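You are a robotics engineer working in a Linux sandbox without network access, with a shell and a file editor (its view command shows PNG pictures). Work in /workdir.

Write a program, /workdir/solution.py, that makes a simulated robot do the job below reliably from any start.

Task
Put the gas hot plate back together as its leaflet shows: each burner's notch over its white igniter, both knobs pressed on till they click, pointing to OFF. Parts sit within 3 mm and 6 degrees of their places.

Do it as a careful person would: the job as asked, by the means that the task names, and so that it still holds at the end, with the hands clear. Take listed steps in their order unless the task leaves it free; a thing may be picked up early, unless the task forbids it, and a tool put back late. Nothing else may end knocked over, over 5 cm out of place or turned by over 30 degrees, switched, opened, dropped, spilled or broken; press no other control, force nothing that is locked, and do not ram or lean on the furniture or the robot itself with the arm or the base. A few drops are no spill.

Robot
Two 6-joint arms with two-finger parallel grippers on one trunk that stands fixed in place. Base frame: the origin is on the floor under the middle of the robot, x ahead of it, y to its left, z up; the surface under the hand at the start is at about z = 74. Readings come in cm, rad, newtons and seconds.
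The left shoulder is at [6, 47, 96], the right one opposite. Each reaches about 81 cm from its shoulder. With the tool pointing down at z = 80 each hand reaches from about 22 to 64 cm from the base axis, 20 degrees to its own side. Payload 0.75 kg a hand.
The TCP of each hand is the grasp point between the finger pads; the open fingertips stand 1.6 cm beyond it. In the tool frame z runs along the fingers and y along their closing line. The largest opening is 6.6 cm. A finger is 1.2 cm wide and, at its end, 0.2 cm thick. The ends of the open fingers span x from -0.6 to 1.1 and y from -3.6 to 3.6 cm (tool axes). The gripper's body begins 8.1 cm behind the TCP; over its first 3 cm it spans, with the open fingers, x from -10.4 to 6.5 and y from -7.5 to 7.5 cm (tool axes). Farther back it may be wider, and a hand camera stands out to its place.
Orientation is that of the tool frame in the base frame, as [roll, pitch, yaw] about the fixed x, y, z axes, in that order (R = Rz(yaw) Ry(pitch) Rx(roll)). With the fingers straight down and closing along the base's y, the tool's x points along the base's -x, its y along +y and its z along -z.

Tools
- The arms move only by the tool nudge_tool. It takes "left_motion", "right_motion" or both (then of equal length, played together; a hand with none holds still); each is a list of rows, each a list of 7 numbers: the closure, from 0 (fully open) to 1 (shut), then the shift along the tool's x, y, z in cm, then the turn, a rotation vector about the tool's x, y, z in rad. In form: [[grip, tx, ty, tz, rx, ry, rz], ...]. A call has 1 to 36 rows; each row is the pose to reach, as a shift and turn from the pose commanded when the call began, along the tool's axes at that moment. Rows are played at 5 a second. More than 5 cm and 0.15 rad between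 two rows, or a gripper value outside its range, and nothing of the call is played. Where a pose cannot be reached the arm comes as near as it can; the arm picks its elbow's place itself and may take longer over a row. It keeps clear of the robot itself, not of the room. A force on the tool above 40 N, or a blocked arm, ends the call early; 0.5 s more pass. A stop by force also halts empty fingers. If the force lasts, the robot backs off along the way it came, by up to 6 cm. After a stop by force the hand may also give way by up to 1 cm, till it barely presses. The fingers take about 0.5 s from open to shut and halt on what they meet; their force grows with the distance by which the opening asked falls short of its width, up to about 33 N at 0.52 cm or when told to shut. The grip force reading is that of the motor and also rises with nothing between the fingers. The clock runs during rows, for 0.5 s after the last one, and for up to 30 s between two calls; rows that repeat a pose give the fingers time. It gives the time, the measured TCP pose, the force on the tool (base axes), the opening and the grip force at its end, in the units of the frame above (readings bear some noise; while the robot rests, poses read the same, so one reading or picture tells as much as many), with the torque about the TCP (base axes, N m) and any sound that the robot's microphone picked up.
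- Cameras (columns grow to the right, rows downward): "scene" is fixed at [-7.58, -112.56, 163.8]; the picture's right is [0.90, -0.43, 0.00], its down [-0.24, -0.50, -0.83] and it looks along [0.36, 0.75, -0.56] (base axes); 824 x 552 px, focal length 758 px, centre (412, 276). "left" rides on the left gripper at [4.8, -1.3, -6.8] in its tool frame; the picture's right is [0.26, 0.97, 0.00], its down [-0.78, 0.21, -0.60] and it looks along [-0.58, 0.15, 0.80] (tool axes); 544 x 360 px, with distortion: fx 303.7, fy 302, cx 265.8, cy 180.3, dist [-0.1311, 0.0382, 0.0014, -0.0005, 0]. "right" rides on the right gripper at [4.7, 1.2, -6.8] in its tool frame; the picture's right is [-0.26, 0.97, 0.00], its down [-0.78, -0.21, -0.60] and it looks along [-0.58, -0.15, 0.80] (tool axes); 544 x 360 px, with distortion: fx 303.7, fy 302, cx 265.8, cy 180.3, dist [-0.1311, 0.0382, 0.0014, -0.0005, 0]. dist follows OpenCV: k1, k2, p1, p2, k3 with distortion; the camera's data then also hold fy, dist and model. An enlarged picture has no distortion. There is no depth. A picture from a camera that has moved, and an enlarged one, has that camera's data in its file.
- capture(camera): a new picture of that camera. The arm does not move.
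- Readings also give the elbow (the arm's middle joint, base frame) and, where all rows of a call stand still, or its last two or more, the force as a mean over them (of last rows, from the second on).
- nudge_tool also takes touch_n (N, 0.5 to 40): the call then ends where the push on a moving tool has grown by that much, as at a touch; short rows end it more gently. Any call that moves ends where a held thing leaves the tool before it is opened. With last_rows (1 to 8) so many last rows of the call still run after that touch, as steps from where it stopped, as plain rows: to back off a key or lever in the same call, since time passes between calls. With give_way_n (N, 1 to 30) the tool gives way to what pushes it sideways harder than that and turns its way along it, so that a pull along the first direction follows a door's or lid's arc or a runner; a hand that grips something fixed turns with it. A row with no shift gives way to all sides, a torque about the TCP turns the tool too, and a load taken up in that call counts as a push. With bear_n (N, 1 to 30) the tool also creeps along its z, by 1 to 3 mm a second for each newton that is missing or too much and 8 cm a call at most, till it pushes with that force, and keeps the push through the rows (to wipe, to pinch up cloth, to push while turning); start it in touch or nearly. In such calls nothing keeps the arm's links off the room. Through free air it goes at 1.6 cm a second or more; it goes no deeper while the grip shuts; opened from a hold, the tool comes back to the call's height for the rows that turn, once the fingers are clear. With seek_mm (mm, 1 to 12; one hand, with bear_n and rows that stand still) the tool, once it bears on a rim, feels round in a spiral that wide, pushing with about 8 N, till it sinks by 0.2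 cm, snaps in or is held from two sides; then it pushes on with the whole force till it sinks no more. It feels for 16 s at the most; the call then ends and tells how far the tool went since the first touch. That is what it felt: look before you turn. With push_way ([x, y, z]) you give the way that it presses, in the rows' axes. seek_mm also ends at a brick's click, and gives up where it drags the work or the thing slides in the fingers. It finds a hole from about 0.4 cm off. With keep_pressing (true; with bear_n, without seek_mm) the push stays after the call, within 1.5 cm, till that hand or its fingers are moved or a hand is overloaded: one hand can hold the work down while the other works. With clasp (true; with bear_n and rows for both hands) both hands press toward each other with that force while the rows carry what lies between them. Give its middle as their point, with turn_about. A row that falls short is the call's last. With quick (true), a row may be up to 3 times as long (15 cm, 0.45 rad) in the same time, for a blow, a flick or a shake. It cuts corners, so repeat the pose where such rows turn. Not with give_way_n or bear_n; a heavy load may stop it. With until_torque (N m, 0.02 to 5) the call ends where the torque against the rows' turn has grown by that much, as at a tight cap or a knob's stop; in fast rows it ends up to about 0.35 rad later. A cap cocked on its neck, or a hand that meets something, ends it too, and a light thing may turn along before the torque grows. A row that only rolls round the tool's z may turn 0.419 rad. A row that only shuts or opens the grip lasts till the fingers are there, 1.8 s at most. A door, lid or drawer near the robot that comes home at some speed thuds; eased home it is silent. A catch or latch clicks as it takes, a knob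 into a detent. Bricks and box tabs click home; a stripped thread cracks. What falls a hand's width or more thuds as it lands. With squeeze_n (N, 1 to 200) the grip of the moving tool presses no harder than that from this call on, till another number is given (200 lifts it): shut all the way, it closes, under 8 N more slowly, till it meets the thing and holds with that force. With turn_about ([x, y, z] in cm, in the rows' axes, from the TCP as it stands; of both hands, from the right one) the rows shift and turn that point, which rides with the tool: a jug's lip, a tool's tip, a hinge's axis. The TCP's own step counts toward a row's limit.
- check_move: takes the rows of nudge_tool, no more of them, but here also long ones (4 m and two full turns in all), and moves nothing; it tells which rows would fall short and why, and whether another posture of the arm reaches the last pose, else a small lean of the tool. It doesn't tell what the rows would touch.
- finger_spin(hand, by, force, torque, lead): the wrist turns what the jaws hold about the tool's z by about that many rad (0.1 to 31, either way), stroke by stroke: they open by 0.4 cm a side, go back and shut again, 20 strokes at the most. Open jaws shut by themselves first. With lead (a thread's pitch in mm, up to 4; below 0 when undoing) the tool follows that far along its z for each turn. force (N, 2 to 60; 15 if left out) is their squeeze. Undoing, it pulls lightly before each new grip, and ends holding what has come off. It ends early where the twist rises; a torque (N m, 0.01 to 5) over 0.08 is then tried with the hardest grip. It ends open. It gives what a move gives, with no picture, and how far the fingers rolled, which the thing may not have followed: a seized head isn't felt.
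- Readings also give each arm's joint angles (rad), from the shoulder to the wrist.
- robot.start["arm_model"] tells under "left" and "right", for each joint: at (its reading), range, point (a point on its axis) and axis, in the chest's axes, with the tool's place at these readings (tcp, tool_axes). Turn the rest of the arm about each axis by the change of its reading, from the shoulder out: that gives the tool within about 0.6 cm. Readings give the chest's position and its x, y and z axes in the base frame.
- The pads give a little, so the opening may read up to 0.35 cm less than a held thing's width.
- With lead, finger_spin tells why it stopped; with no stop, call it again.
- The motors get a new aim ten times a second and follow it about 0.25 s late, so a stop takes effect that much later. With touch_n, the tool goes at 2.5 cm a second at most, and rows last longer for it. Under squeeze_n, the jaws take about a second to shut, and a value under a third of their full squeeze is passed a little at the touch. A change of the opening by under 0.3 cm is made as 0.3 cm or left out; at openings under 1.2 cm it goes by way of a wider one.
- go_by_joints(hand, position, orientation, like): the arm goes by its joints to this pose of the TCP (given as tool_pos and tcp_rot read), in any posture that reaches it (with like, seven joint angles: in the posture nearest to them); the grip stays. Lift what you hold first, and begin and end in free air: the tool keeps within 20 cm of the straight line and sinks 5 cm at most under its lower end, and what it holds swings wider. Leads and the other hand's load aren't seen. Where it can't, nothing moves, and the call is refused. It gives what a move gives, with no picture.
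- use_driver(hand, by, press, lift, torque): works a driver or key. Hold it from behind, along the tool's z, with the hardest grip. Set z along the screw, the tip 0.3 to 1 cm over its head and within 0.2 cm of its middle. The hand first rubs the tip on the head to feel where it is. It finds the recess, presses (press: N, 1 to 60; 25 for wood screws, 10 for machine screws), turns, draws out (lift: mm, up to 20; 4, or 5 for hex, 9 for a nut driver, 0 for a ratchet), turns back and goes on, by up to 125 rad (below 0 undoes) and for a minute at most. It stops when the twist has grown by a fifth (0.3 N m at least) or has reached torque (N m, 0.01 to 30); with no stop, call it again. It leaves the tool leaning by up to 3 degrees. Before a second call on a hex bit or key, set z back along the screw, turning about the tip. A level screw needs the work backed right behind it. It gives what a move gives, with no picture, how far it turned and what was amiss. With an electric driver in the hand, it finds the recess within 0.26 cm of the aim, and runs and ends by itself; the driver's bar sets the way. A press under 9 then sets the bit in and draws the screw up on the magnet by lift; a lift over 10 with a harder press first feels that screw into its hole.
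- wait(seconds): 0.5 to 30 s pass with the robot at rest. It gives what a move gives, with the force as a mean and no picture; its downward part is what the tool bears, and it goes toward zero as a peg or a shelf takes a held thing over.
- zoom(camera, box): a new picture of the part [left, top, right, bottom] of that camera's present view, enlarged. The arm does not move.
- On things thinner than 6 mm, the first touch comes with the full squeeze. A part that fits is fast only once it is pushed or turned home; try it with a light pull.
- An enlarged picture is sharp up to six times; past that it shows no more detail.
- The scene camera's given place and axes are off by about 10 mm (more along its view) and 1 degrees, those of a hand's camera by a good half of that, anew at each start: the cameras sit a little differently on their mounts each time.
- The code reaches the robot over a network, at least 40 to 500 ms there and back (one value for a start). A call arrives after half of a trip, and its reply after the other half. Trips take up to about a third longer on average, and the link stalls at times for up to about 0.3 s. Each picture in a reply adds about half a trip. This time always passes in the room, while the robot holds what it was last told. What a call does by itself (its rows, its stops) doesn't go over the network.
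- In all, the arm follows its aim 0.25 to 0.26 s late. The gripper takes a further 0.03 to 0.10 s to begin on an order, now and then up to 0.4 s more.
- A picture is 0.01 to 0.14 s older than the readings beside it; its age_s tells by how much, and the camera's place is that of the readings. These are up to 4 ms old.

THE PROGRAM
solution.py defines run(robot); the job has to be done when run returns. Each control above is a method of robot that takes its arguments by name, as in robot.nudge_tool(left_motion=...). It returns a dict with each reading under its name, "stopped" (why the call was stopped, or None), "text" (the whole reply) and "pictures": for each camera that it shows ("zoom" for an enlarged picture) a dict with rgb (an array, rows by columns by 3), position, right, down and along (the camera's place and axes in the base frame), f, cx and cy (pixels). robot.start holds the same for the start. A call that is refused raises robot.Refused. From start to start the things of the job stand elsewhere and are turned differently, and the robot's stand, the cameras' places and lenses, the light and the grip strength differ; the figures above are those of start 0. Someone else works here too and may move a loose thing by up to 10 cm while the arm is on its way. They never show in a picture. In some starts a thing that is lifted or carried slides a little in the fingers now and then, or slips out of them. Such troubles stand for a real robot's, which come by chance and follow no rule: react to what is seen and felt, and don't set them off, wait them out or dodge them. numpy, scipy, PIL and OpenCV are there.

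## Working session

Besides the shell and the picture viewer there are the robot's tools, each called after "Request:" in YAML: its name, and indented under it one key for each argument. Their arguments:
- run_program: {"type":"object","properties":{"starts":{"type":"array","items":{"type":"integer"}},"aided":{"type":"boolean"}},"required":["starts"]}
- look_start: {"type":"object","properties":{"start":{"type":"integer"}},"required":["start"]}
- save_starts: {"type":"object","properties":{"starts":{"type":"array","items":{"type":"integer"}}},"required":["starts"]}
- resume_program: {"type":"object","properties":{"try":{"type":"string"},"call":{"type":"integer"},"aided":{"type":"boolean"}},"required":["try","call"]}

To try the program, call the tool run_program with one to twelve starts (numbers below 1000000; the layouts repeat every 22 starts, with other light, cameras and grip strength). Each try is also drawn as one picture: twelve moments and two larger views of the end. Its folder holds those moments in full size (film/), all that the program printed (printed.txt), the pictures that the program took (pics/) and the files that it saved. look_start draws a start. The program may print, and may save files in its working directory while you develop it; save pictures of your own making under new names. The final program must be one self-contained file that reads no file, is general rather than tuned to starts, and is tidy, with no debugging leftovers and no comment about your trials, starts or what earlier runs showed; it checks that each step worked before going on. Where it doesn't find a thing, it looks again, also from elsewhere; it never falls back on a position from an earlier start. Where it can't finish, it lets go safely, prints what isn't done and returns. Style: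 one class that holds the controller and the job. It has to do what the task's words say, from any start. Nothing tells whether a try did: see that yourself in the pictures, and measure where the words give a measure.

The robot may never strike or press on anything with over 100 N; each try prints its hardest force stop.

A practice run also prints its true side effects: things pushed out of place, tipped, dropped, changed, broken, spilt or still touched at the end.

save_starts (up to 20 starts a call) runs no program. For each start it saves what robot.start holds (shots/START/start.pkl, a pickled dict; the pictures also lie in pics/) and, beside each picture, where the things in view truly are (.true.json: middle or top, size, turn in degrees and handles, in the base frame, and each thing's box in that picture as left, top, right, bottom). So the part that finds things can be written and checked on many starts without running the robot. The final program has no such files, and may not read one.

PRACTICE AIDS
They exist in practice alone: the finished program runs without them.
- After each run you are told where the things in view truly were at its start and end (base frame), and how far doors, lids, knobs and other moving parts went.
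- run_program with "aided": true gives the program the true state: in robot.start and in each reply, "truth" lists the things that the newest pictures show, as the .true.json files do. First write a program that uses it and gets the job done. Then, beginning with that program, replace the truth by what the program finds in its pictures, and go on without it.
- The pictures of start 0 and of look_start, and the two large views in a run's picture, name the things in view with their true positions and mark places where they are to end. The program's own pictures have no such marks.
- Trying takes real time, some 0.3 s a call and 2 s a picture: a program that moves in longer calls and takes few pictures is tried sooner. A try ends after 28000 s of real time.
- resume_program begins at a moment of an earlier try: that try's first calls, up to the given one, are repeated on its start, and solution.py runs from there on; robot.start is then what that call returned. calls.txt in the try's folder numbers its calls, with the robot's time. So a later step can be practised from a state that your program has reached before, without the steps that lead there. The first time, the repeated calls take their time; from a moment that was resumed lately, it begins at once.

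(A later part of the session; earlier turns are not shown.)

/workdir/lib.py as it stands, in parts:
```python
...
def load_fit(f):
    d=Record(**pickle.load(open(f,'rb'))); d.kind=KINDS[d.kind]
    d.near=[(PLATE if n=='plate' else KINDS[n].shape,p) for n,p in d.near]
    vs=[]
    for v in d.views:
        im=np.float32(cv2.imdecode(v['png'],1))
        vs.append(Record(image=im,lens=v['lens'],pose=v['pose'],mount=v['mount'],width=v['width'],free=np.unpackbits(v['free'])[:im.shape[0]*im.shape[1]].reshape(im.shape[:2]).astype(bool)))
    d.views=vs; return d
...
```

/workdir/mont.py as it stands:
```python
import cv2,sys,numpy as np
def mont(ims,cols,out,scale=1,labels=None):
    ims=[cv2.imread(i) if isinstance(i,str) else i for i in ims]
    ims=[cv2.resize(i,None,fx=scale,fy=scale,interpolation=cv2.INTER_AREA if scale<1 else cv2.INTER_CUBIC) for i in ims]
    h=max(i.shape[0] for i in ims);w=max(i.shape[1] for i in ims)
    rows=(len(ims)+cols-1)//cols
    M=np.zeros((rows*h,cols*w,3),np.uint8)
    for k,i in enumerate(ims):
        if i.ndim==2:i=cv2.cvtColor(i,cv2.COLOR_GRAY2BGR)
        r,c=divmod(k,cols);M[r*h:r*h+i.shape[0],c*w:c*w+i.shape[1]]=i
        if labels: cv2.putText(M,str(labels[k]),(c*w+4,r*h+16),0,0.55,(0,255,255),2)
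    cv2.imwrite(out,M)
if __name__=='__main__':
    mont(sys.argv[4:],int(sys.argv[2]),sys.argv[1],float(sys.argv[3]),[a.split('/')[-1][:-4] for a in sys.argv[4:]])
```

Request:
run_program:
  starts: [1,7,9,11,6,13]

```text
start 1: the program ran to its end; ended at 2162 s after 662 calls; force stops 1, the hardest at 40 N; side effects: none; picture: runs/035_start1/film.png
truly, at the start (base frame, cm): gas hot plate middle [62.1, -10.8, 79.1], turned -91.0 degrees; drip pan middle [46.9, 24.7, 75.9], turned -75.0 degrees; large burner middle [38.0, 7.7, 76.0], turned -115.0 degrees; large burner cap middle [44.0, -0.5, 75.8], turned -91.0 degrees; burner grate middle [64.2, 26.1, 77.3], turned -104.0 degrees; drip pan middle [41.6, -47.0, 75.9], turned 148.0 degrees; small burner middle [56.8, -35.3, 76.2], turned -175.0 degrees; small burner cap middle [43.6, -21.9, 75.8], turned -91.0 degrees; burner grate middle [62.8, -46.6, 77.3], turned 1.0 degrees; burner knob middle [47.1, -8.9, 76.5], turned 100.0 degrees; burner knob middle [40.0, -12.5, 76.5], turned -88.0 degrees; hot plate board middle [55.8, -10.7, 74.6], turned -91.0 degrees
truly, at the end (base frame, cm): gas hot plate middle [62.1, -10.8, 79.1], turned -91.0 degrees; drip pan middle [64.3, -1.4, 81.5], turned 168.0 degrees; large burner middle [64.3, -1.4, 82.4], turned -91.0 degrees; large burner cap middle [64.3, -1.4, 83.4], turned -46.0 degrees; burner grate middle [64.4, -1.4, 82.9], turned -91.0 degrees; drip pan middle [63.8, -20.4, 81.5], turned -14.0 degrees; small burner middle [63.9, -20.3, 82.4], turned -91.0 degrees; small burner cap middle [63.9, -20.3, 83.4], turned -3.0 degrees; burner grate middle [63.9, -20.3, 82.9], turned 89.0 degrees; burner knob middle [52.8,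 -20.1, 82.4], turned -90.0 degrees; burner knob middle [53.2, -1.1, 82.4], turned -92.0 degrees
Trying again: the knob is no longer where it lay.
Trying again: the drip pan has slipped.
Trying again: the left arm was stopped by force.
Trying again: the left arm stopped: stopped in row 30 (left hand): the held thing left the tool; the commanded pose is now the measured one.
The hot plate is together.

start 7: the program ran to its end; ended at 2620 s after 762 calls; force stops 1, the hardest at 40 N; side effects: none; picture: runs/035_start7/film.png
truly, at the start (base frame, cm): gas hot plate middle [52.9, -2.0, 79.1], turned 88.0 degrees; drip pan middle [36.0, 36.4, 75.9], turned 100.0 degrees; large burner middle [33.9, 20.1, 76.2], turned -130.0 degrees; large burner cap middle [33.8, 11.1, 75.8], turned -90.0 degrees; burner grate middle [52.4, 40.5, 76.7], turned -173.0 degrees; drip pan middle [40.0, -31.2, 75.9], turned -110.0 degrees; small burner middle [33.7, -17.9, 76.2], turned -50.0 degrees; small burner cap middle [33.7, -10.3, 75.8], turned -90.0 degrees; burner grate middle [57.3, -34.5, 77.3], turned 80.0 degrees; burner knob middle [27.1, 9.6, 76.0], turned 25.0 degrees; burner knob middle [31.3, -4.5, 76.5], turned 23.0 degrees; hot plate board middle [45.8, 1.0, 74.6], turned -90.0 degrees
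truly, at the end (base frame, cm): gas hot plate middle [53.0, -2.0, 79.1], turned 88.0 degrees; drip pan middle [51.3, 7.4, 81.5], turned -73.0 degrees; large burner middle [50.6, -11.4, 82.4], turned 88.0 degrees; large burner cap middle [50.6, -11.5, 83.4], turned -92.0 degrees; burner grate middle [51.3, 7.6, 82.9], turned -92.0 degrees; drip pan middle [50.5, -11.5, 81.5], turned 56.0 degrees; small burner middle [51.2, 7.5, 82.4], turned 88.0 degrees; small burner cap middle [51.3, 7.5, 83.4], turned -107.0 degrees; burner grate middle [50.6, -11.4, 82.9], turned 178.0 degrees; burner knob middle [62.4, 7.2, 82.4], turned 88.0 degrees; burner knob middle [61.7, -11.8, 82.4], turned 89.0 degrees
Trying again: the knob has slipped.
Trying again: the hot plate was not found.
Trying again: the hot plate is no longer where it stood.
The hot plate is together.

start 9: the program ran to its end; ended at 4299 s after 983 calls; force stops 0; side effects: none; picture: runs/035_start9/film.png
truly, at the start (base frame, cm): gas hot plate middle [52.0, -4.8, 79.1], turned -90.0 degrees; drip pan middle [33.0, 35.6, 75.9], turned -146.0 degrees; large burner middle [59.3, 20.6, 76.2], turned -19.0 degrees; large burner cap middle [28.7, 5.7, 75.8], turned -10.0 degrees; burner grate middle [54.3, 35.3, 76.7], turned -11.0 degrees; drip pan middle [37.6, -41.9, 75.9], turned -109.0 degrees; small burner middle [34.2, -4.8, 76.2], turned 24.0 degrees; small burner cap middle [27.5, -26.3, 75.5], turned -106.0 degrees; burner grate middle [54.1, -35.8, 77.3], turned -90.0 degrees; burner knob middle [26.9, -4.8, 76.0], turned 179.0 degrees; burner knob middle [26.8, 17.2, 76.0], turned -112.0 degrees; hot plate board middle [45.7, -4.8, 74.6], turned -90.0 degrees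; soap dispenser leaflet middle [76.9, -2.0, 87.3], turned -90.0 degrees
truly, at the end (base frame, cm): gas hot plate middle [52.0, -4.8, 79.1], turned -90.0 degrees; drip pan middle [53.9, 4.6, 81.5], turned -7.0 degrees; large burner middle [53.9, 4.6, 82.4], turned -91.0 degrees; large burner cap middle [53.9, 4.7, 83.4], turned 94.0 degrees; burner grate middle [54.3, 35.3, 76.7], turned -11.0 degrees; drip pan middle [53.9, -14.4, 81.5], turned 152.0 degrees; small burner middle [54.0, -14.3, 82.4], turned -90.0 degrees; burner grate middle [54.1, -35.8, 77.3], turned -90.0 degrees; burner knob middle [42.9, 4.7, 82.4], turned -87.0 degrees; burner knob middle [42.8, -14.3, 82.4], turned -90.0 degrees
Trying again: the large burner is no longer where it lay.
No small cap was found.
Not done: small cap, grate, grate

start 11: the program ran to its end; ended at 3581 s after 920 calls; force stops 10, the hardest at 44 N; side effects: none; picture: runs/035_start11/film.png
truly, at the start (base frame, cm): gas hot plate middle [56.5, -4.9, 79.1], turned -89.0 degrees; drip pan middle [36.7, 32.8, 75.9], turned -70.0 degrees; large burner middle [34.7, 13.2, 76.2], turned 33.0 degrees; large burner cap middle [38.1, 4.8, 75.8], turned -89.0 degrees; burner grate middle [58.3, 29.1, 77.3], turned -92.0 degrees; drip pan middle [40.6, -44.7, 75.9], turned -107.0 degrees; small burner middle [36.9, -25.8, 76.2], turned -85.0 degrees; small burner cap middle [40.9, -15.4, 75.8], turned -88.0 degrees; burner grate middle [63.1, -33.6, 76.7], turned 6.0 degrees; burner knob middle [31.3, 3.0, 76.0], turned 20.0 degrees; burner knob middle [31.5, -6.5, 76.0], turned 28.0 degrees; hot plate board middle [50.2, -5.0, 74.6], turned -89.0 degrees
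truly, at the end (base frame, cm): gas hot plate middle [56.6, -4.8, 79.1], turned -89.0 degrees; drip pan middle [58.5, 4.7, 81.5], turned 98.0 degrees; large burner middle [58.4, 4.8, 82.4], turned -89.0 degrees; large burner cap middle [58.4, 4.8, 83.4], turned -157.0 degrees; burner grate middle [58.5, 4.6, 82.9], turned 1.0 degrees; drip pan middle [58.8, -14.3, 81.5], turned 90.0 degrees; small burner middle [58.7, -14.2, 82.4], turned -89.0 degrees; small burner cap middle [58.7, -14.2, 83.4], turned -42.0 degrees; burner grate middle [58.4, -29.3, 82.2], turned 53.0 degrees; burner knob middle [47.7, -14.4, 82.4], turned -89.0 degrees
check failed
Trying again: the right arm stopped: stopped in row 8 (right hand): the held thing left the tool; the commanded pose is now the measured one.
Trying again: the grate is no longer where it lay.
Trying again: the right arm stopped: stopped in row 23 (right hand): the arm was blocked; the commanded pose is now the measured one.
No grate was found.
Not done: grate

start 6: the program ran to its end; ended at 2268 s after 669 calls; force stops 1, the hardest at 40 N; side effects: none; picture: runs/035_start6/film.png
truly, at the start (base frame, cm): gas hot plate middle [63.0, -3.9, 79.1], turned -91.0 degrees; drip pan middle [46.6, 36.9, 75.9], turned -132.0 degrees; large burner middle [51.6, 20.6, 76.2], turned -93.0 degrees; large burner cap middle [42.4, 17.8, 75.8], turned -63.0 degrees; burner grate middle [68.1, 30.2, 77.3], turned 86.0 degrees; drip pan middle [45.4, -34.9, 75.9], turned 179.0 degrees; small burner middle [39.2, -23.9, 76.2], turned 126.0 degrees; small burner cap middle [44.5, -15.1, 75.8], turned -91.0 degrees; burner grate middle [65.9, -37.3, 77.3], turned 74.0 degrees; burner knob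 middle [37.8, 0.2, 76.0], turned 77.0 degrees; burner knob middle [39.4, -9.1, 76.5], turned 142.0 degrees; hot plate board middle [56.7, -3.8, 74.6], turned -91.0 degrees
truly, at the end (base frame, cm): gas hot plate middle [63.0, -3.9, 79.1], turned -91.0 degrees; drip pan middle [65.1, 5.5, 81.5], turned -37.0 degrees; large burner middle [65.0, 5.6, 82.4], turned -92.0 degrees; large burner cap middle [65.0, 5.6, 83.4], turned 42.0 degrees; burner grate middle [66.9, 20.8, 80.0], turned 92.0 degrees; drip pan middle [64.9, -13.4, 81.5], turned 79.0 degrees; small burner middle [64.8, -13.4, 82.4], turned -90.0 degrees; small burner cap middle [64.8, -13.4, 83.4], turned -36.0 degrees; burner grate middle [65.9, -37.3, 77.3], turned 74.0 degrees; burner knob middle [54.0, 5.7, 82.4], turned -91.0 degrees; burner knob middle [53.8, -13.3, 82.4], turned -91.0 degrees
Trying again: the knob has slipped.
Trying again: the large burner cannot be put down as it is held.
Trying again: the grate has slipped.
Trying again: the grate cannot be brought to its place.
Trying again: the grate cannot be brought to its place.
Trying again: the grate cannot be brought to its place.
Trying again: the grate cannot be brought to its place.
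Trying again: the grate cannot be brought to its place.
Trying again: the grate cannot be brought to its place.
Trying again: the grate cannot be brought to its place.
Trying again: the grate cannot be brought to its place.
Not done: grate, grate

start 13: the program ran to its end; ended at 1891 s after 562 calls; force stops 0; side effects: none; picture: runs/035_start13/film.png
truly, at the start (base frame, cm): gas hot plate middle [58.1, -12.2, 79.1], turned -88.0 degrees; drip pan middle [41.6, 22.6, 75.9], turned 168.0 degrees; large burner middle [39.2, 6.2, 76.2], turned -128.0 degrees; large burner cap middle [35.9, -3.7, 75.8], turned 161.0 degrees; burner grate middle [60.1, 26.8, 76.7], turned 162.0 degrees; drip pan middle [39.0, -50.5, 75.9], turned -125.0 degrees; small burner middle [36.6, -31.2, 76.2], turned -95.0 degrees; small burner cap middle [39.9, -18.1, 75.8], turned 125.0 degrees; burner grate middle [61.3, -48.0, 77.3], turned -72.0 degrees; burner knob middle [33.0, -18.8, 75.9], turned 25.0 degrees; burner knob middle [43.1, -30.3, 76.5], turned 7.0 degrees; hot plate board middle [51.8, -12.4, 74.6], turned -88.0 degrees
truly, at the end (base frame, cm): gas hot plate middle [58.1, -12.2, 79.1], turned -88.0 degrees; drip pan middle [59.9, -2.7, 81.5], turned 66.0 degrees; large burner middle [59.8, -2.6, 82.4], turned -88.0 degrees; large burner cap middle [59.8, -2.7, 83.4], turned 88.0 degrees; burner grate middle [59.7, -2.6, 82.9], turned 92.0 degrees; drip pan middle [60.3, -21.6, 81.5], turned 111.0 degrees; small burner middle [60.4, -21.5, 82.4], turned -88.0 degrees; small burner cap middle [60.3, -21.5, 83.4], turned -53.0 degrees; burner grate middle [60.5, -21.5, 82.9], turned -88.0 degrees; burner knob middle [48.7,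 -3.0, 82.4], turned -87.0 degrees; burner knob middle [49.3, -21.9, 82.4], turned -89.0 degrees
The hot plate is together.
```

```bash
cd /workdir; cp -r src src_035; awk '/== grate/,0' runs/035_start11/log.txt | grep -v "plate view" | sed 's/ err \[.*//' | awk '{$1=$1};1' | cut -c1-150 | head -120
```

```text
== grate 9.5 2120.0
[fit102] grate 0.87 627 n1 [57.46 29.46 75.26] tilt 0.3 yaw 88.1
[fit103] grate 0.83 592 n1 [57.45 29.45 75.25] tilt 0.0 yaw 88.0
plan cost 2.1 left w0.8 lean 25 None [2.1 inf]
[fit104] grate 0.01 7 n3 [57.45 29.45 75.25] tilt 0.0 yaw 88.0
TROUBLE the grate is no longer where it lay
[fit105] grate 0.04 32 n1 [57.45 29.45 75.25] tilt 0.0 yaw 88.0
SURVEY 3 6
found grate 0.99 [48.9 25.5 75.3] tilt 0 yaw -0
[fit106] grate 0.93 699 n1 [48.82 25.49 75.24] tilt 0.1 yaw -0.3
[fit107] grate 0.93 694 n1 [48.82 25.49 75.24] tilt 0.0 yaw -0.3
plan cost 1.9 left w0.8 lean 28 None [1.9 inf]
[fit108] grate 0.98 215 n1 [48.91 25.5 75.32] tilt 0.0 yaw -0.3
[fit109] grate 0.98 195 n1 [48.92 25.51 75.32] tilt 0.1 yaw -0.2
settle 0 miss 0.12 h 0.36
lower -0.16 [-0.11 -0.07 0.06] [-3.0, 0.1, 4.7]
at grasp [ 0.09 0.108 -0.021 -0.003 -0.007 0.007]
width 0.78
[fit110] grate 0.90 57 n1 [48.99 25.9 78.37] tilt 1.5 yaw -1.3
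held width 0.8 [-0.109 0.012 -0.022 0.001 -0.003 -0.001]
place tip 0 [ 0.77 0.8 1.15 -0.51 0.83 -2.15]
[fit111] grate 0.88 46 n1 [57.55 4.75 85.51] tilt 0.4 yaw 91.1
held width 0.8 [-0.077 0.001 -0.087 -0. -0.003 -0.003]
plate 0.69 44 [ 0.097 0.052 0.045 0. -0. -0. ]
[fit112] grate 0.87 47 n1 [57.59 4.92 82.89] tilt 0.7 yaw 91.4
held width 0.8 [-0.077 0.002 -0.09 -0. -0.003 -0.003]
plate 0.60 28 [ 0.049 0.073 0.035 0. -0. -0. ]
settle 0 miss 0.09 h 0.47
[fit113] grate 0.87 48 n1 [57.73 4.83 82.73] tilt 0.2 yaw 91.5
held width 0.8 [-0.077 0.002 -0.087 0.001 -0.003 -0.003]
plate 0.58 25 [ 0.054 0.074 0.034 0. -0. 0.001]
settle 1 miss 0.09 h 0.26
lower -0.14 [ 0.1 -0.06 0.37] [0.6, 0.0, 4.5]
lower -0.39 [ 0.13 -0.04 0.21] [-1.8, 1.3, 6.1]
lower -0.59 [ 0.14 -0.03 0.11] [-1.7, 1.7, 8.0]
lower -0.79 [ 0.15 -0.03 0.1 ] [-2.2, 1.1, 9.6]
lower -0.96 [ 0.15 -0.04 0.09] [-3.4, 2.2, 12.0]
[fit114] grate 0.85 143 n1 [57.76 4.8 80.93] tilt 0.1 yaw 91.3
plate 0.84 146 [ 0.075 0.072 0.04 0. 0. -0. ]
seat error [ 0.03 -0.11 0.02] tilt 0.1 yaw -0.1
== grate -9.5 2363.0
[fit115] grate 0.75 537 n1 [ 62.39 -33.41 74.47] tilt 5.0 yaw 6.0
[fit116] grate 0.75 536 n1 [ 62.39 -33.41 74.47] tilt 5.0 yaw 6.0
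plan cost 1.5 right w0.8 lean 16 None [inf 1.5]
[fit117] grate 0.81 86 n1 [ 62.37 -33.45 74.44] tilt 5.0 yaw 6.1
[fit118] grate 0.80 61 n1 [ 62.39 -33.51 74.42] tilt 5.0 yaw 6.1
settle 0 miss 0.12 h 0.23
lower 0.09 [0.11 0.17 0.35] [1.9, 0.6, 5.6]
lower -0.14 [0.07 0.15 0.09] [-0.7, -0.6, 5.9]
lower -0.34 [ 0.1 0.16 -0.07] [3.9, 0.9, 4.5]
at grasp [ 0.129 0.123 0.098 -0.006 0.002 -0.003]
width 0.78
[fit119] grate 0.74 43 n4 [ 62.7 -33.78 77.22] tilt 5.4 yaw 5.0
held width 0.84 [-0.136 -0.013 0.054 0.01 -0.001 0.011]
place tip 0 [0.51 0.71 1.24 0.25 1.04 1.93]
STOP stopped in row 23 (right hand): the arm was blocked; the commanded pose is now the measured one [0.3 0.63 1.16 0.18 1.18 1.88] [7.2, 2.9, 0.5] fl
TROUBLE the right arm stopped: stopped in row 23 (right hand): the arm was blocked; the commanded pose is now the measured one
STOP stopped in row 15 (right hand): the force on the tool passed its limit at 40 N (the readings are from after the stop); the commanded pose is now 
settle 1 miss 2.92 h 5.48
STOP stopped in row 12 (right hand): the force on the tool passed its limit at 40 N (the readings are from after the stop); the commanded pose is now 
STOP stopped in row 14 (right hand): the force on the tool passed its limit at 40 N (the readings are from after the stop); the commanded pose is now 
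STOP stopped in row 14 (right hand): the force on the tool passed its limit at 40 N (the readings are from after the stop); the commanded pose is now 
STOP stopped in row 14 (right hand): the force on the tool passed its limit at 40 N (the readings are from after the stop); the commanded pose is now 
STOP stopped in row 14 (right hand): the force on the tool passed its limit at 40 N (the readings are from after the stop); the commanded pose is now 
STOP stopped in row 14 (right hand): the force on the tool passed its limit at 40 N (the readings are from after the stop); the commanded pose is now 
STOP stopped in row 15 (right hand): the force on the tool passed its limit at 40 N (the readings are from after the stop); the commanded pose is now 
STOP stopped in row 15 (right hand): the force on the tool passed its limit at 40 N (the readings are from after the stop); the commanded pose is now 
lower 0.89 [ 2.22 -0.63 6. ] [-5.8, -11.6, 36.9]
lower 0.27 [ 1.6 -0.12 3.92] [2.5, -8.2, 28.2]
[fit120] grate 0.08 59 n1 [ 65.07 -35.58 80.46] tilt 10.7 yaw -3.9
SURVEY 4 5
SURVEY 5 12
SURVEY 6 12
SURVEY 7 10
```

```bash
cd /workdir; awk '/== grate/,0' runs/035_start6/log.txt | grep -v "plate view" | sed 's/ err \[.*//' | awk '{$1=$1};1' | cut -c1-150 | head -60
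```

```text
== grate 9.5 1718.2
[fit94] grate 0.93 676 n1 [68.09 30.65 75.17] tilt 0.5 yaw 86.9
[fit95] grate 0.94 682 n1 [68.08 30.66 75.21] tilt 0.0 yaw 86.9
plan cost 7.2 left w0.8 lean 34 None [7.2 inf]
[fit96] grate 0.92 245 n1 [68.03 30.65 75.19] tilt 0.1 yaw 86.9
[fit97] grate 0.91 231 n1 [68.07 30.67 75.22] tilt 0.1 yaw 86.9
settle 0 miss 0.07 h 0.20
lower 0.0 [-0.06 0.01 0.15] [-1.4, 2.0, 5.8]
lower -0.2 [-0.12 -0.03 -0.19] [-4.2, 1.9, 5.7]
at grasp [-0.209 0.035 0.092 0.004 -0.008 -0. ]
width 0.78
[fit98] grate 0.94 61 n1 [68. 30.71 77.9 ] tilt 1.8 yaw 86.3
held width 0.8 [ 0.148 0.002 -0.097 0.011 -0.006 0.007]
place tip 0 [ 0.67 0.95 0.91 -0.5 0.83 -2.2 ]
[fit99] grate 0.05 8 n8 [66.56 5.67 92.36] tilt 7.6 yaw 89.4
TROUBLE the grate has slipped
STOP stopped in row 4 (left hand): the force on the tool passed its limit at 40 N (the readings are from after the stop); the commanded pose is now th
[fit100] grate 0.10 65 n1 [67.72 5.64 93.07] tilt 12.6 yaw 88.4
SURVEY 3 7
closer look grate [66.75 20.75 75.234]
[fit101] grate 0.94 682 n1 [ 66.51 -36.84 75.11] tilt 0.1 yaw 74.7
[fit102] grate 0.95 690 n1 [ 66.51 -36.84 75.11] tilt 0.1 yaw 74.7
plan cost inf left w0.8 lean -20 None [inf inf]
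TROUBLE the grate cannot be brought to its place
[fit103] grate 0.98 711 n1 [ 66.5 -36.85 75.21] tilt 0.3 yaw 74.6
[fit104] grate 0.98 711 n1 [ 66.5 -36.85 75.21] tilt 0.1 yaw 74.6
plan cost inf left w0.8 lean -20 None [inf inf]
TROUBLE the grate cannot be brought to its place
[fit105] grate 0.95 694 n1 [ 66.5 -36.86 75.16] tilt 0.3 yaw 74.6
[fit106] grate 0.96 698 n1 [ 66.5 -36.86 75.16] tilt 0.1 yaw 74.7
plan cost inf left w0.8 lean -20 None [inf inf]
TROUBLE the grate cannot be brought to its place
[fit107] grate 0.96 700 n1 [ 66.53 -36.83 75.12] tilt 0.1 yaw 74.7
[fit108] grate 0.96 700 n1 [ 66.53 -36.83 75.12] tilt 0.0 yaw 74.7
plan cost inf left w0.8 lean -20 None [inf inf]
TROUBLE the grate cannot be brought to its place
[fit109] grate 0.96 702 n1 [ 66.52 -36.83 75.14] tilt 0.1 yaw 74.7
[fit110] grate 0.96 702 n1 [ 66.52 -36.82 75.14] tilt 0.0 yaw 74.7
plan cost inf left w0.8 lean -20 None [inf inf]
TROUBLE the grate cannot be brought to its place
[fit111] grate 0.86 629 n1 [ 66.53 -36.83 75.1 ] tilt 0.2 yaw 74.8
[fit112] grate 0.86 625 n1 [ 66.52 -36.83 75.1 ] tilt 0.0 yaw 74.8
plan cost inf left w0.8 lean -20 None [inf inf]
TROUBLE the grate cannot be brought to its place
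[fit113] grate 0.80 582 n1 [ 66.54 -36.82 75.09] tilt 0.1 yaw 74.8
[fit114] grate 0.80 584 n1 [ 66.54 -36.82 75.09] tilt 0.0 yaw 74.8
plan cost inf left w0.8 lean -20 None [inf inf]
TROUBLE the grate cannot be brought to its place
[fit115] grate 0.98 713 n1 [ 66.52 -36.83 75.15] tilt 0.1 yaw 74.7
[fit116] grate 0.98 712 n1 [ 66.52 -36.83 75.15] tilt 0.0 yaw 74.7
plan cost inf left w0.8 lean -20 None [inf inf]
TROUBLE the grate cannot be brought to its place
```

View /workdir/runs/035_start11/film.png

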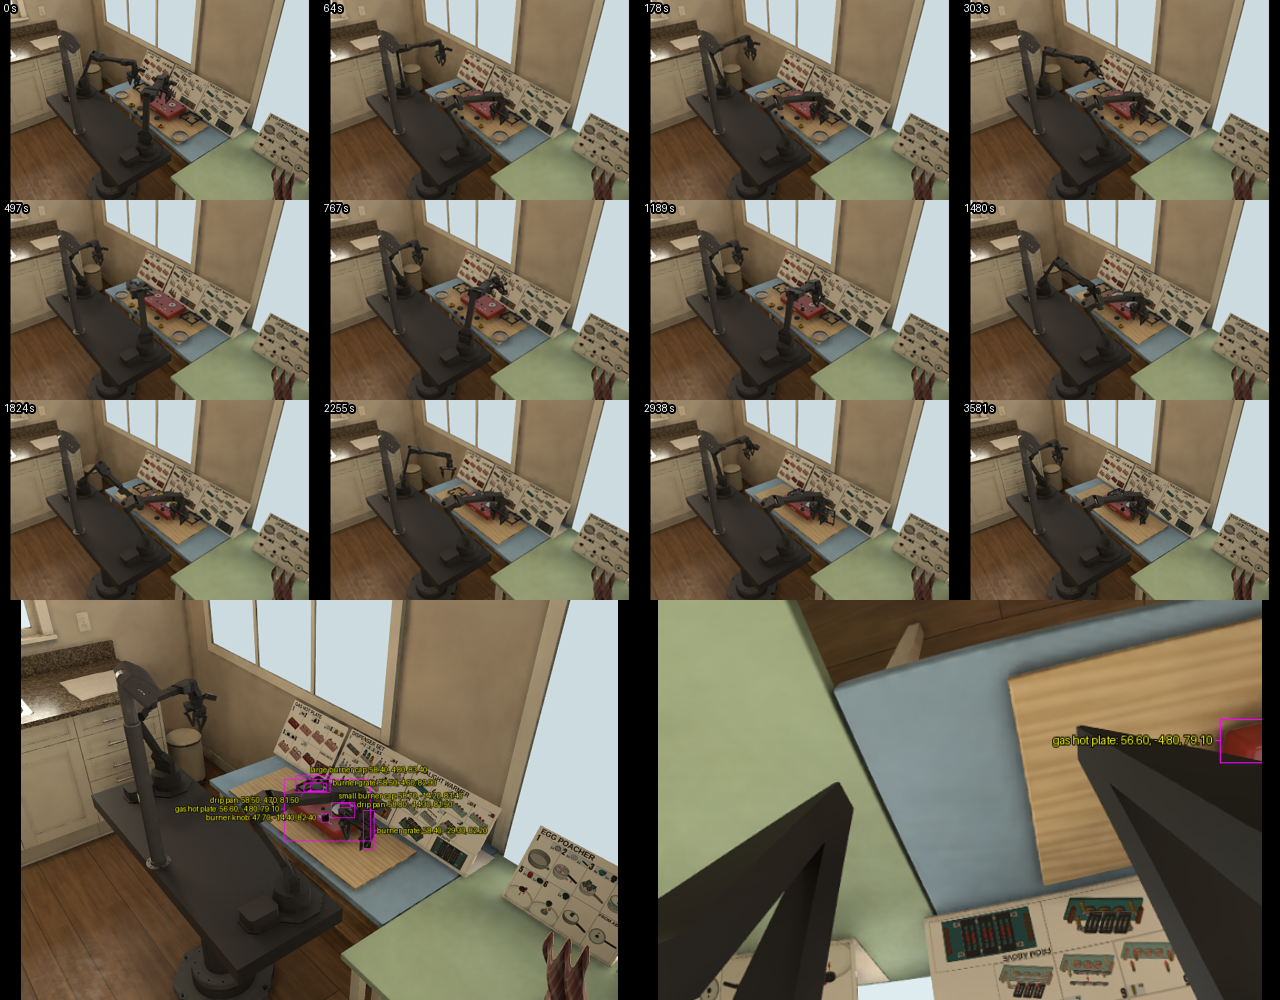

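```bash
cd /workdir; grep -n "" runs/035_start11/calls.txt | awk -F: '{print}' | sed -n 1,3p | cut -c1-250; grep -n "blocked" runs/035_start11/calls.txt | cut -c1-200; awk '$0 ~ /24[0-9][0-9]\.[0-9]/' runs/035_start11/calls.txt | cut -c1-120 | head -50; cat e6.py; cat harness.py
```

```text
1:1 6.8 s nudge_tool
2:2 13.7 s nudge_tool
3:3 19.6 s nudge_tool
667 2402.1 s nudge_tool
668 2406.4 s nudge_tool
669 2406.9 s zoom
670 2414.1 s nudge_tool
671 2419.8 s nudge_tool
672 2420.3 s zoom
673 2427.8 s nudge_tool
674 2430.5 s nudge_tool
675 2430.9 s zoom
676 2435.3 s nudge_tool
677 2435.7 s zoom
678 2437.7 s nudge_tool
679 2442.0 s nudge_tool
680 2443.2 s nudge_tool
681 2444.3 s nudge_tool
682 2446.0 s nudge_tool
683 2448.8 s nudge_tool
684 2449.2 s capture
685 2455.1 s nudge_tool
686 2461.4 s nudge_tool
687 2462.5 s go_by_joints
688 2466.6 s nudge_tool
689 2470.6 s nudge_tool
690 2473.9 s nudge_tool
691 2477.5 s nudge_tool
692 2481.1 s nudge_tool
693 2484.7 s nudge_tool
694 2488.4 s nudge_tool
695 2492.1 s nudge_tool
696 2495.9 s nudge_tool
697 2499.7 s nudge_tool
from lib import *
import sys
ims=[]
for f in sys.argv[2:]:
    d=load_fit(f); v=d.views[-1]; pose=d.found.pose
    e=outline(d.kind.shape,pose,v,d.near)
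    px,ac,_=edge_pixels(v.lens,inv(v.pose)@pose,e)
    sc=v.lens.focal[0]/np.median(apply(inv(v.pose)@pose,e.points)[:,2])
    off,st=find_edges(v.image,px,ac,e.mix,np.clip(.08*sc,2,40))
    ok=(np.abs(off)<max(.9,.045*sc))&(st>3)
    c=px.mean(0); r=max(np.abs(px-c).max()+12,40); S=480/(2*r)
    M=np.float32([[S,0,240-S*c[0]],[0,S,240-S*c[1]]])
    im=cv2.warpAffine((255*(v.image[...,::-1]/255.)**0.7).astype(np.uint8),M,(480,480),flags=cv2.INTER_CUBIC)
    for p,o in zip((px-c)*S+240,ok): cv2.circle(im,tuple(np.round(p*16).astype(int)),20,(0,255,0) if o else (0,0,255),-1,cv2.LINE_AA,4)
    cv2.putText(im,f[-7:-4]+' %.2f'%ok.mean(),(4,18),0,.6,(255,255,0),2); ims.append(im)
n=int(sys.argv[1])
while len(ims)%n: ims.append(0*ims[0])
cv2.imwrite('v/a.png',np.vstack([np.hstack(ims[i:i+n]) for i in range(0,len(ims),n)]))
import glob,json,pickle,time,sys
exec(''.join(open(f).read() for f in sorted(glob.glob('/workdir/src/[a-e]_*.py'))))
np.set_printoptions(precision=2,suppress=True,linewidth=170)
NAMES={"burner knob": (KNOB, 90), "drip pan": (PAN, 0), "large burner": (LARGE_BURNER, -90), "small burner": (SMALL_BURNER, -90), "large burner cap": (LARGE_CAP, 0), "small burner cap": (SMALL_CAP, 0), "burner grate": (GRATE, 0)}
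def truth_of(s):
    T={}
    for f in glob.glob(f'shots/{s}/pics/*.true.json'):
        for t in json.load(open(f))['things']: T[(t['name'],tuple(t['centre']))]=t
    return list(T.values())
def true_pose(t):
    kind,d=NAMES[t['name']]
    tilt = t["tilt"] * DEG * (1 if kind is GRATE else -1)
    return kind, shift(*t["centre"]) @ turn(Y, tilt) @ turn(Z, (t["yaw"] + d) * DEG) @ shift(0, 0, -kind.height / 2)
def make(s):
    job=HotPlateJob(Record(start=pickle.load(open(f'shots/{s}/start.pkl','rb'))))
    for t in truth_of(s):
        if t['name']=='gas hot plate':
            job.plate=shift(t['centre'][0],t['centre'][1],80.8)@turn(Z,(t['yaw']+90)*DEG)
        elif t['name'] in NAMES:
            kind,pose=true_pose(t)
            job.parts.append(Record(kind=kind,pose=pose,clicked=False))
    job.board=job.board_under_plate()
    return job
```

```bash
cd /workdir; cat lib.py; cat > vw.py <<'EOF'
from lib import *
import sys
ims=[]
for f in sys.argv[2:]:
    d=load_fit(f)
    for v in d.views:
        im=(255*(v.image[...,::-1]/255.)**0.7).astype(np.uint8)
        im=cv2.resize(im,(544,360))
        cv2.putText(im,f[-22:-4],(4,18),0,.6,(255,255,0),2); ims.append(im)
n=int(sys.argv[1])
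while len(ims)%n: ims.append(0*ims[0])
cv2.imwrite('v/a.png',np.vstack([np.hstack(ims[i:i+n]) for i in range(0,len(ims),n)]))
EOF
python vw.py 3 runs/035_start6/fit098.pkl runs/035_start6/fit099.pkl runs/035_start6/fit100.pkl runs/035_start11/fit119.pkl runs/035_start11/fit120.pkl
```

```text
import glob
exec(''.join(open(f).read() for f in sorted(glob.glob('/workdir/src/[a-d]_*.py'))))
import pickle,json,time
from mont import mont
np.set_printoptions(precision=2,suppress=True,linewidth=170)
def mklens(p): return Record(focal=np.array([p['f'],p.get('fy',p['f'])]),centre=np.array([p['cx'],p['cy']])-0.5,distortion=np.array(p.get('dist',np.zeros(5)),float))
def readT(r,h):
    T=shift(*r[h+'_tool_pos']);T[:3,:3]=Rotation.from_euler('xyz',r[h+'_tcp_rot']).as_matrix();return T
def draw(view,items,scale=1,others=()):
    im=cv2.resize((255*(np.float32(view.image)[...,::-1]/255.)**0.7).astype(np.uint8),None,fx=scale,fy=scale,interpolation=cv2.INTER_CUBIC)
    im[~cv2.resize(view.free.astype(np.uint8),im.shape[1::-1],interpolation=0).astype(bool),0]//=2
    for k,(shape,pose) in enumerate(items):
        e=outline(shape,pose,view,[it for j,it in enumerate(items) if j!=k]+list(others))
        if len(e.points):
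          for p in (pixels_of(view,apply(pose,e.points))+0.5)*scale-0.5: cv2.circle(im,tuple(np.round(p*16).astype(int)),10,[(0,255,0),(255,255,0),(255,0,255)][k%3],-1,cv2.LINE_AA,4)
    return im
KINDS={k.name:k for k,_ in STEPS}
def load_fit(f):
    d=Record(**pickle.load(open(f,'rb'))); d.kind=KINDS[d.kind]
    d.near=[(PLATE if n=='plate' else KINDS[n].shape,p) for n,p in d.near]
    vs=[]
    for v in d.views:
        im=np.float32(cv2.imdecode(v['png'],1))
        vs.append(Record(image=im,lens=v['lens'],pose=v['pose'],mount=v['mount'],width=v['width'],free=np.unpackbits(v['free'])[:im.shape[0]*im.shape[1]].reshape(im.shape[:2]).astype(bool)))
    d.views=vs; return d
def load_survey(f):
    d=Record(**pickle.load(open(f,'rb')))
    d.views=[Record(image=(im:=np.float32(cv2.imdecode(v['png'],1))),lens=v['lens'],pose=v['pose'],mount=v['mount'],width=v['width'],free=np.unpackbits(v['free'])[:im.shape[0]*im.shape[1]].reshape(im.shape[:2]).astype(bool)) for v in d.views]
    return d
```

View /workdir/v/a.png

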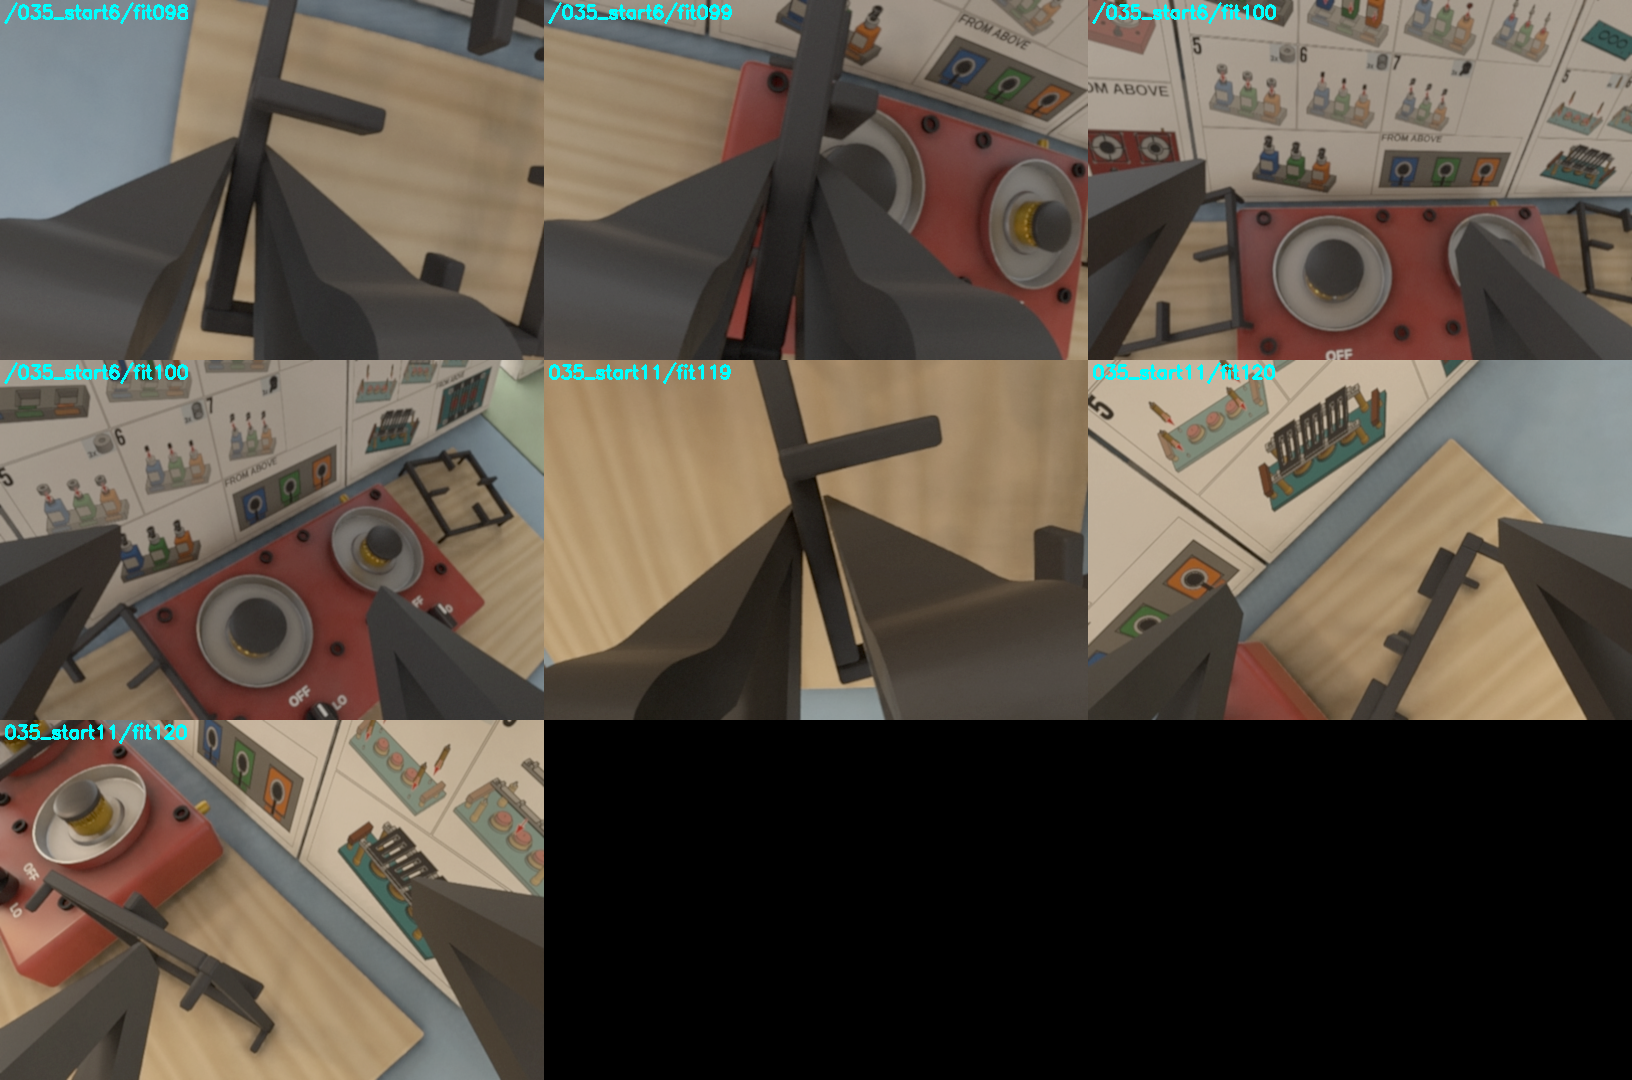

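```bash
cd /workdir; ls *.py | paste -sd' '; for s in 1 6 7 11; do echo "--- $s"; grep -n "TROUBLE\|NOTE\|^==" runs/035_start$s/log.txt | cut -c1-110 | head -24; done
```

```text
ba.py e1.py e2.py e3.py e4.py e5.py e6.py e7.py fing0.py geo0.py geo1.py geo2.py geo3.py geo4.py geo5.py geo6.py geo7.py geo8.py harness.py kin0.py kin1.py lib.py models.py mont.py p1.py p2.py p3.py p4.py parts.py s1.py s2.py s3.py solution.py summ.py t1.py vis0.py vw.py x1.py x2.py x3.py x4.py x_common.py xlib.py xlook.py
--- 1
35:== knob 9.5 593.4
56:   TROUBLE the knob is no longer where it lay
106:== knob -9.5 860.9
142:== drip pan 9.5 966.6
155:   TROUBLE the drip pan has slipped
187:   TROUBLE the left arm was stopped by force
192:== drip pan -9.5 1217.0
220:== large burner 9.5 1300.7
274:== small burner -9.5 1483.6
304:== large cap 9.5 1565.3
332:== small cap -9.5 1646.5
368:== grate 9.5 1742.5
382:   TROUBLE the left arm stopped: stopped in row 30 (left hand): the held thing left the tool; the commande
419:== grate -9.5 2017.3
--- 6
35:== knob 9.5 603.5
74:== knob -9.5 743.3
89:   TROUBLE the knob has slipped
131:== drip pan 9.5 926.9
169:== drip pan -9.5 1051.1
201:== large burner 9.5 1156.9
215:   TROUBLE the large burner cannot be put down as it is held
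249:== small burner -9.5 1338.8
277:== large cap 9.5 1443.7
308:== small cap -9.5 1557.8
340:== grate 9.5 1718.2
355:   TROUBLE the grate has slipped
363:   TROUBLE the grate cannot be brought to its place
367:   TROUBLE the grate cannot be brought to its place
371:   TROUBLE the grate cannot be brought to its place
375:   TROUBLE the grate cannot be brought to its place
379:   TROUBLE the grate cannot be brought to its place
383:   TROUBLE the grate cannot be brought to its place
387:   TROUBLE the grate cannot be brought to its place
391:   TROUBLE the grate cannot be brought to its place
--- 7
35:== knob 9.5 614.0
73:   TROUBLE the knob has slipped
137:== knob -9.5 868.1
201:== drip pan 9.5 1093.2
233:== drip pan -9.5 1211.8
265:== large burner 9.5 1325.7
313:== small burner -9.5 1529.7
344:== large cap 9.5 1625.2
373:== small cap -9.5 1782.2
399:== grate 9.5 1899.6
428:   TROUBLE the hot plate was not found
468:   TROUBLE the hot plate is no longer where it stood
504:== grate -9.5 2482.9
--- 11
36:== knob 9.5 911.3
85:== knob -9.5 1014.0
125:   NOTE check failed
162:== drip pan 9.5 1181.0
197:== drip pan -9.5 1302.7
225:== large burner 9.5 1416.4
259:== small burner -9.5 1540.0
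310:== large cap 9.5 1743.8
340:== small cap -9.5 1871.6
354:   TROUBLE the right arm stopped: stopped in row 8 (right hand): the held thing left the tool; the command
388:== grate 9.5 2120.0
393:   TROUBLE the grate is no longer where it lay
428:== grate -9.5 2363.0
444:   TROUBLE the right arm stopped: stopped in row 23 (right hand): the arm was blocked; the commanded pose 
```

```bash
cd /workdir; L(){ echo "--- $1"; sed -n "$2p" runs/035_start$1/log.txt | sed 's/ err \[.*//' | awk '{$1=$1};1' | cut -c1-130; }; L 1 150,191; L 1 376,392; L 6 84,95; L 6 210,220; L 7 64,78; L 11 349,360
```

```text
--- 1
settle 1 miss 0.15 h 0.08
lower 0.13 [-0.41 -0.09 -0.03] [-7.8, 2.6, 5.8]
at grasp [-0.181 0.38 0.007 -0.012 -0.012 -0.004]
width 0.15
[fit35] drip pan 0.22 24 n8 [47.01 24.72 78.63] tilt 0.7 yaw -0.0
TROUBLE the drip pan has slipped
settle 0 miss 0.28 h 0.40
lower -0.28 [-0.05 -0.16 0.03] [-5.4, 1.7, 6.7]
[fit36] drip pan 0.87 441 n1 [48.54 25.99 75.14] tilt 0.3 yaw -1.3
[fit37] drip pan 0.82 416 n1 [48.54 25.99 75.16] tilt 0.1 yaw -1.3
plan cost 6.2 left w0.2 lean 41 None [6.2 inf]
[fit38] drip pan 0.99 179 n1 [48.55 25.89 75.3 ] tilt 0.1 yaw -1.3
[fit39] drip pan 0.95 168 n1 [48.55 25.88 75.29] tilt 0.1 yaw -1.3
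settle 0 miss 0.23 h 0.26
[fit40] drip pan 0.97 167 n1 [48.58 25.86 75.3 ] tilt 0.1 yaw -1.3
settle 1 miss 0.04 h 0.04
lower 0.33 [-0.31 0.23 0.19] [-10.8, 11.0, 7.1]
lower 0.13 [-0.31 0.16 0.05] [-6.2, 6.6, 5.4]
at grasp [ 0.231 -0.264 0.059 -0.002 0.009 0.007]
width 0.18
[fit41] drip pan 0.74 87 n4 [48.69 25.5 78.33] tilt 0.7 yaw -1.8
held width 0.18 [-0.209 -0.004 -0.033 -0.005 -0.007 -0.003]
place tip 0 [ 0.68 1.08 0.76 -0.35 0.54 -2.32]
[fit42] drip pan 0.86 92 n2 [64.3 -1.01 86.14] tilt 2.5 yaw -110.8
held width 0.11 [-0.021 -0.003 0.088 0.002 0.036 0.018]
plate 0.77 134 [ 0.044 0.014 -0.05 0.001 -0. -0.001]
[fit43] drip pan 0.88 97 n1 [64.26 -0.87 83.45] tilt 0.6 yaw -110.7
held width 0.11 [-0.03 0.023 0.079 0.005 0.042 0.022]
plate 0.82 109 [ 0.031 0.014 -0.025 0. -0. -0.001]
settle 0 miss 0.19 h -0.29
[fit44] drip pan 0.88 99 n1 [64.39 -1.05 83.87] tilt 0.3 yaw -110.8
held width 0.11 [-0.036 0.022 0.096 0.004 0.042 0.021]
plate 0.83 121 [ 0.09 0.047 -0.053 0.001 -0. 0. ]
settle 1 miss 0.04 h 0.08
lower 0.04 [-0.04 -0.1 0.08] [7.3, -5.5, 4.2]
lower -0.16 [ 0.01 -0.13 0.05] [-4.6, 4.8, 6.5]
STOP stopped in row 2 (left hand): the force on the tool passed its limit at 40 N (the readings are from after the stop); the comm
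TROUBLE the left arm was stopped by force
[fit45] drip pan 0.96 397 n1 [64.38 -1.13 80.9 ] tilt 0.2 yaw -110.8
[fit46] drip pan 0.95 395 n1 [64.37 -1.13 80.91] tilt 0.0 yaw -110.8
plate 0.88 357 [ 0.03 0.019 -0.021 0. -0.001 0. ]
seat error [ 0.04 -0.1 0. ] tilt 0.0 yaw 0.0
--- 1
lower -0.2 [ 0.06 -0.14 0.04] [2.9, -1.1, 5.7]
at grasp [ 0.124 -0.094 -0.011 -0.001 -0.001 0.003]
width 0.78
[fit107] grate 0.97 38 n1 [64.14 26.47 78.04] tilt 0.2 yaw 75.1
held width 0.78 [-0.142 -0.008 0.094 -0.004 0. 0.015]
STOP stopped in row 30 (left hand): the held thing left the tool; the commanded pose is now the measured one [0.31 0.61 1.37 0.07 
TROUBLE the left arm stopped: stopped in row 30 (left hand): the held thing left the tool; the commanded pose is now the measured 
[fit108] grate 0.10 73 n1 [52.37 25.08 82.36] tilt 3.8 yaw 6.5
SURVEY 3 5
found grate 0.99 [52.4 24. 75.3] tilt 0 yaw 11
[fit109] grate 0.91 680 n1 [52.37 23.96 75.17] tilt 0.2 yaw 11.0
[fit110] grate 0.91 682 n1 [52.37 23.96 75.18] tilt 0.0 yaw 11.0
plan cost 8.3 left w0.8 lean 46 None [8.3 inf]
[fit111] grate 0.98 255 n1 [52.35 24.01 75.18] tilt 0.1 yaw 10.9
[fit112] grate 0.97 243 n1 [52.34 23.98 75.22] tilt 0.1 yaw 10.9
settle 0 miss 0.16 h 0.29
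[fit113] grate 0.96 237 n1 [52.41 23.92 75.3 ] tilt 0.1 yaw 10.9
--- 6
width 1.11
[fit15] knob 0.92 66 n1 [39.89 -8.73 78.3 ] tilt 0.4 yaw -126.3
held width 1.09 [-0.01 -0.012 0.032 -0.005 -0.001 0.003]
place tip 0 [ 0.66 0.86 0.96 -0.14 1.23 -2.41]
[fit16] knob 0.54 40 n8 [ 54.08 -12.87 85.44] tilt 0.2 yaw 0.3
TROUBLE the knob has slipped
settle 0 miss 0.19 h 0.36
lower -0.24 [0.15 0.09 0.75] [-10.7, -8.4, 13.5]
lower -0.86 [0.2 0.13 0.75] [-15.2, -11.2, 21.6]
[fit17] knob 0.98 176 n2 [ 47.34 -20.47 75.18] tilt 0.5 yaw -59.9
[fit18] knob 0.97 173 n1 [ 47.35 -20.47 75.18] tilt 0.0 yaw -59.4
plan cost 2.9 right w1.2 lean 22 None [inf inf 2.9 3.8]
--- 6
lower 0.14 [-0.4 0.16 -0.14] [-8.8, 4.2, 6.8]
at grasp [-0.346 0.25 -0.151 0.001 -0.012 -0.006]
width 5.52
[fit54] large burner 0.87 153 n1 [51.74 20.72 78.43] tilt 0.7 yaw 178.0
held width 5.52 [ 0.372 0.009 0.107 -0.001 0.013 0.003]
TROUBLE the large burner cannot be put down as it is held
settle 0 miss 0.10 h 0.08
lower 0.04 [-0.18 0. 0.09] [-4.7, 3.0, 4.5]
lower -0.16 [-0.18 -0.03 0.07] [-14.8, 4.9, 9.1]
[fit55] large burner 0.90 381 n1 [48.76 21.88 75.13] tilt 1.0 yaw 122.8
[fit56] large burner 0.91 379 n1 [48.75 21.9 75.12] tilt 0.0 yaw 122.7
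--- 7
[fit10] knob 1.00 56 n1 [ 62.26 -11.09 83.13] tilt 0.2 yaw 178.4
held width 3.22 [-0.034 -0.004 0.016 -0.008 0.002 -0.001]
plate 0.88 99 [-0.038 -0.018 -0.024 0. 0. 0.001]
settle 3 miss 0.09 h 0.21
lower -0.06 [0.31 0.1 0.94] [4.3, 3.8, 10.3]
lower -0.88 [0.49 0.04 0.8 ] [2.6, 2.3, 12.6]
NOT IN
place tip 0 [ 0.65 0.94 0.93 -0.39 0.85 -2.51]
[fit11] knob 0.44 24 n8 [ 62.12 -11.42 85.01] tilt 0.4 yaw 178.4
TROUBLE the knob has slipped
settle 0 miss 0.15 h 0.35
lower -0.23 [0.05 0.11 0.61] [-3.9, -5.4, 12.2]
lower -0.73 [0.13 0.2 0.58] [-4.9, -5.1, 15.5]
lower -0.85 [0.16 0.27 0.56] [-4.4, -4.6, 14.7]
[fit12] knob 0.99 175 n2 [38.17 -0.19 75.09] tilt 0.5 yaw 168.8
--- 11
lower 0.12 [0. 0.04 0.25] [0.2, 1.6, 5.9]
lower -0.08 [0. 0.03 0.03] [2.1, 2.2, 5.5]
at grasp [ 0.005 -0.03 -0.027 0.002 0.004 -0.002]
width 4.47
STOP stopped in row 8 (right hand): the held thing left the tool; the commanded pose is now the measured one [ 0.95 0.56 1.74 -0.6
TROUBLE the right arm stopped: stopped in row 8 (right hand): the held thing left the tool; the commanded pose is now the measured
[fit91] small cap 0.18 35 n1 [ 40.47 -15.09 78.56] tilt 0.2 yaw 1.6
SURVEY 2 3
found small cap 0.98 [ 40.3 -15.4 75.2] tilt 2 yaw -0
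[fit92] small cap 0.88 173 n1 [ 40.21 -15.37 75.27] tilt 0.6 yaw 0.0
[fit93] small cap 0.89 176 n1 [ 40.22 -15.37 75.27] tilt 0.0 yaw 0.0
plan cost 3.7 right w4.6 lean -20 None [inf 3.7]
```

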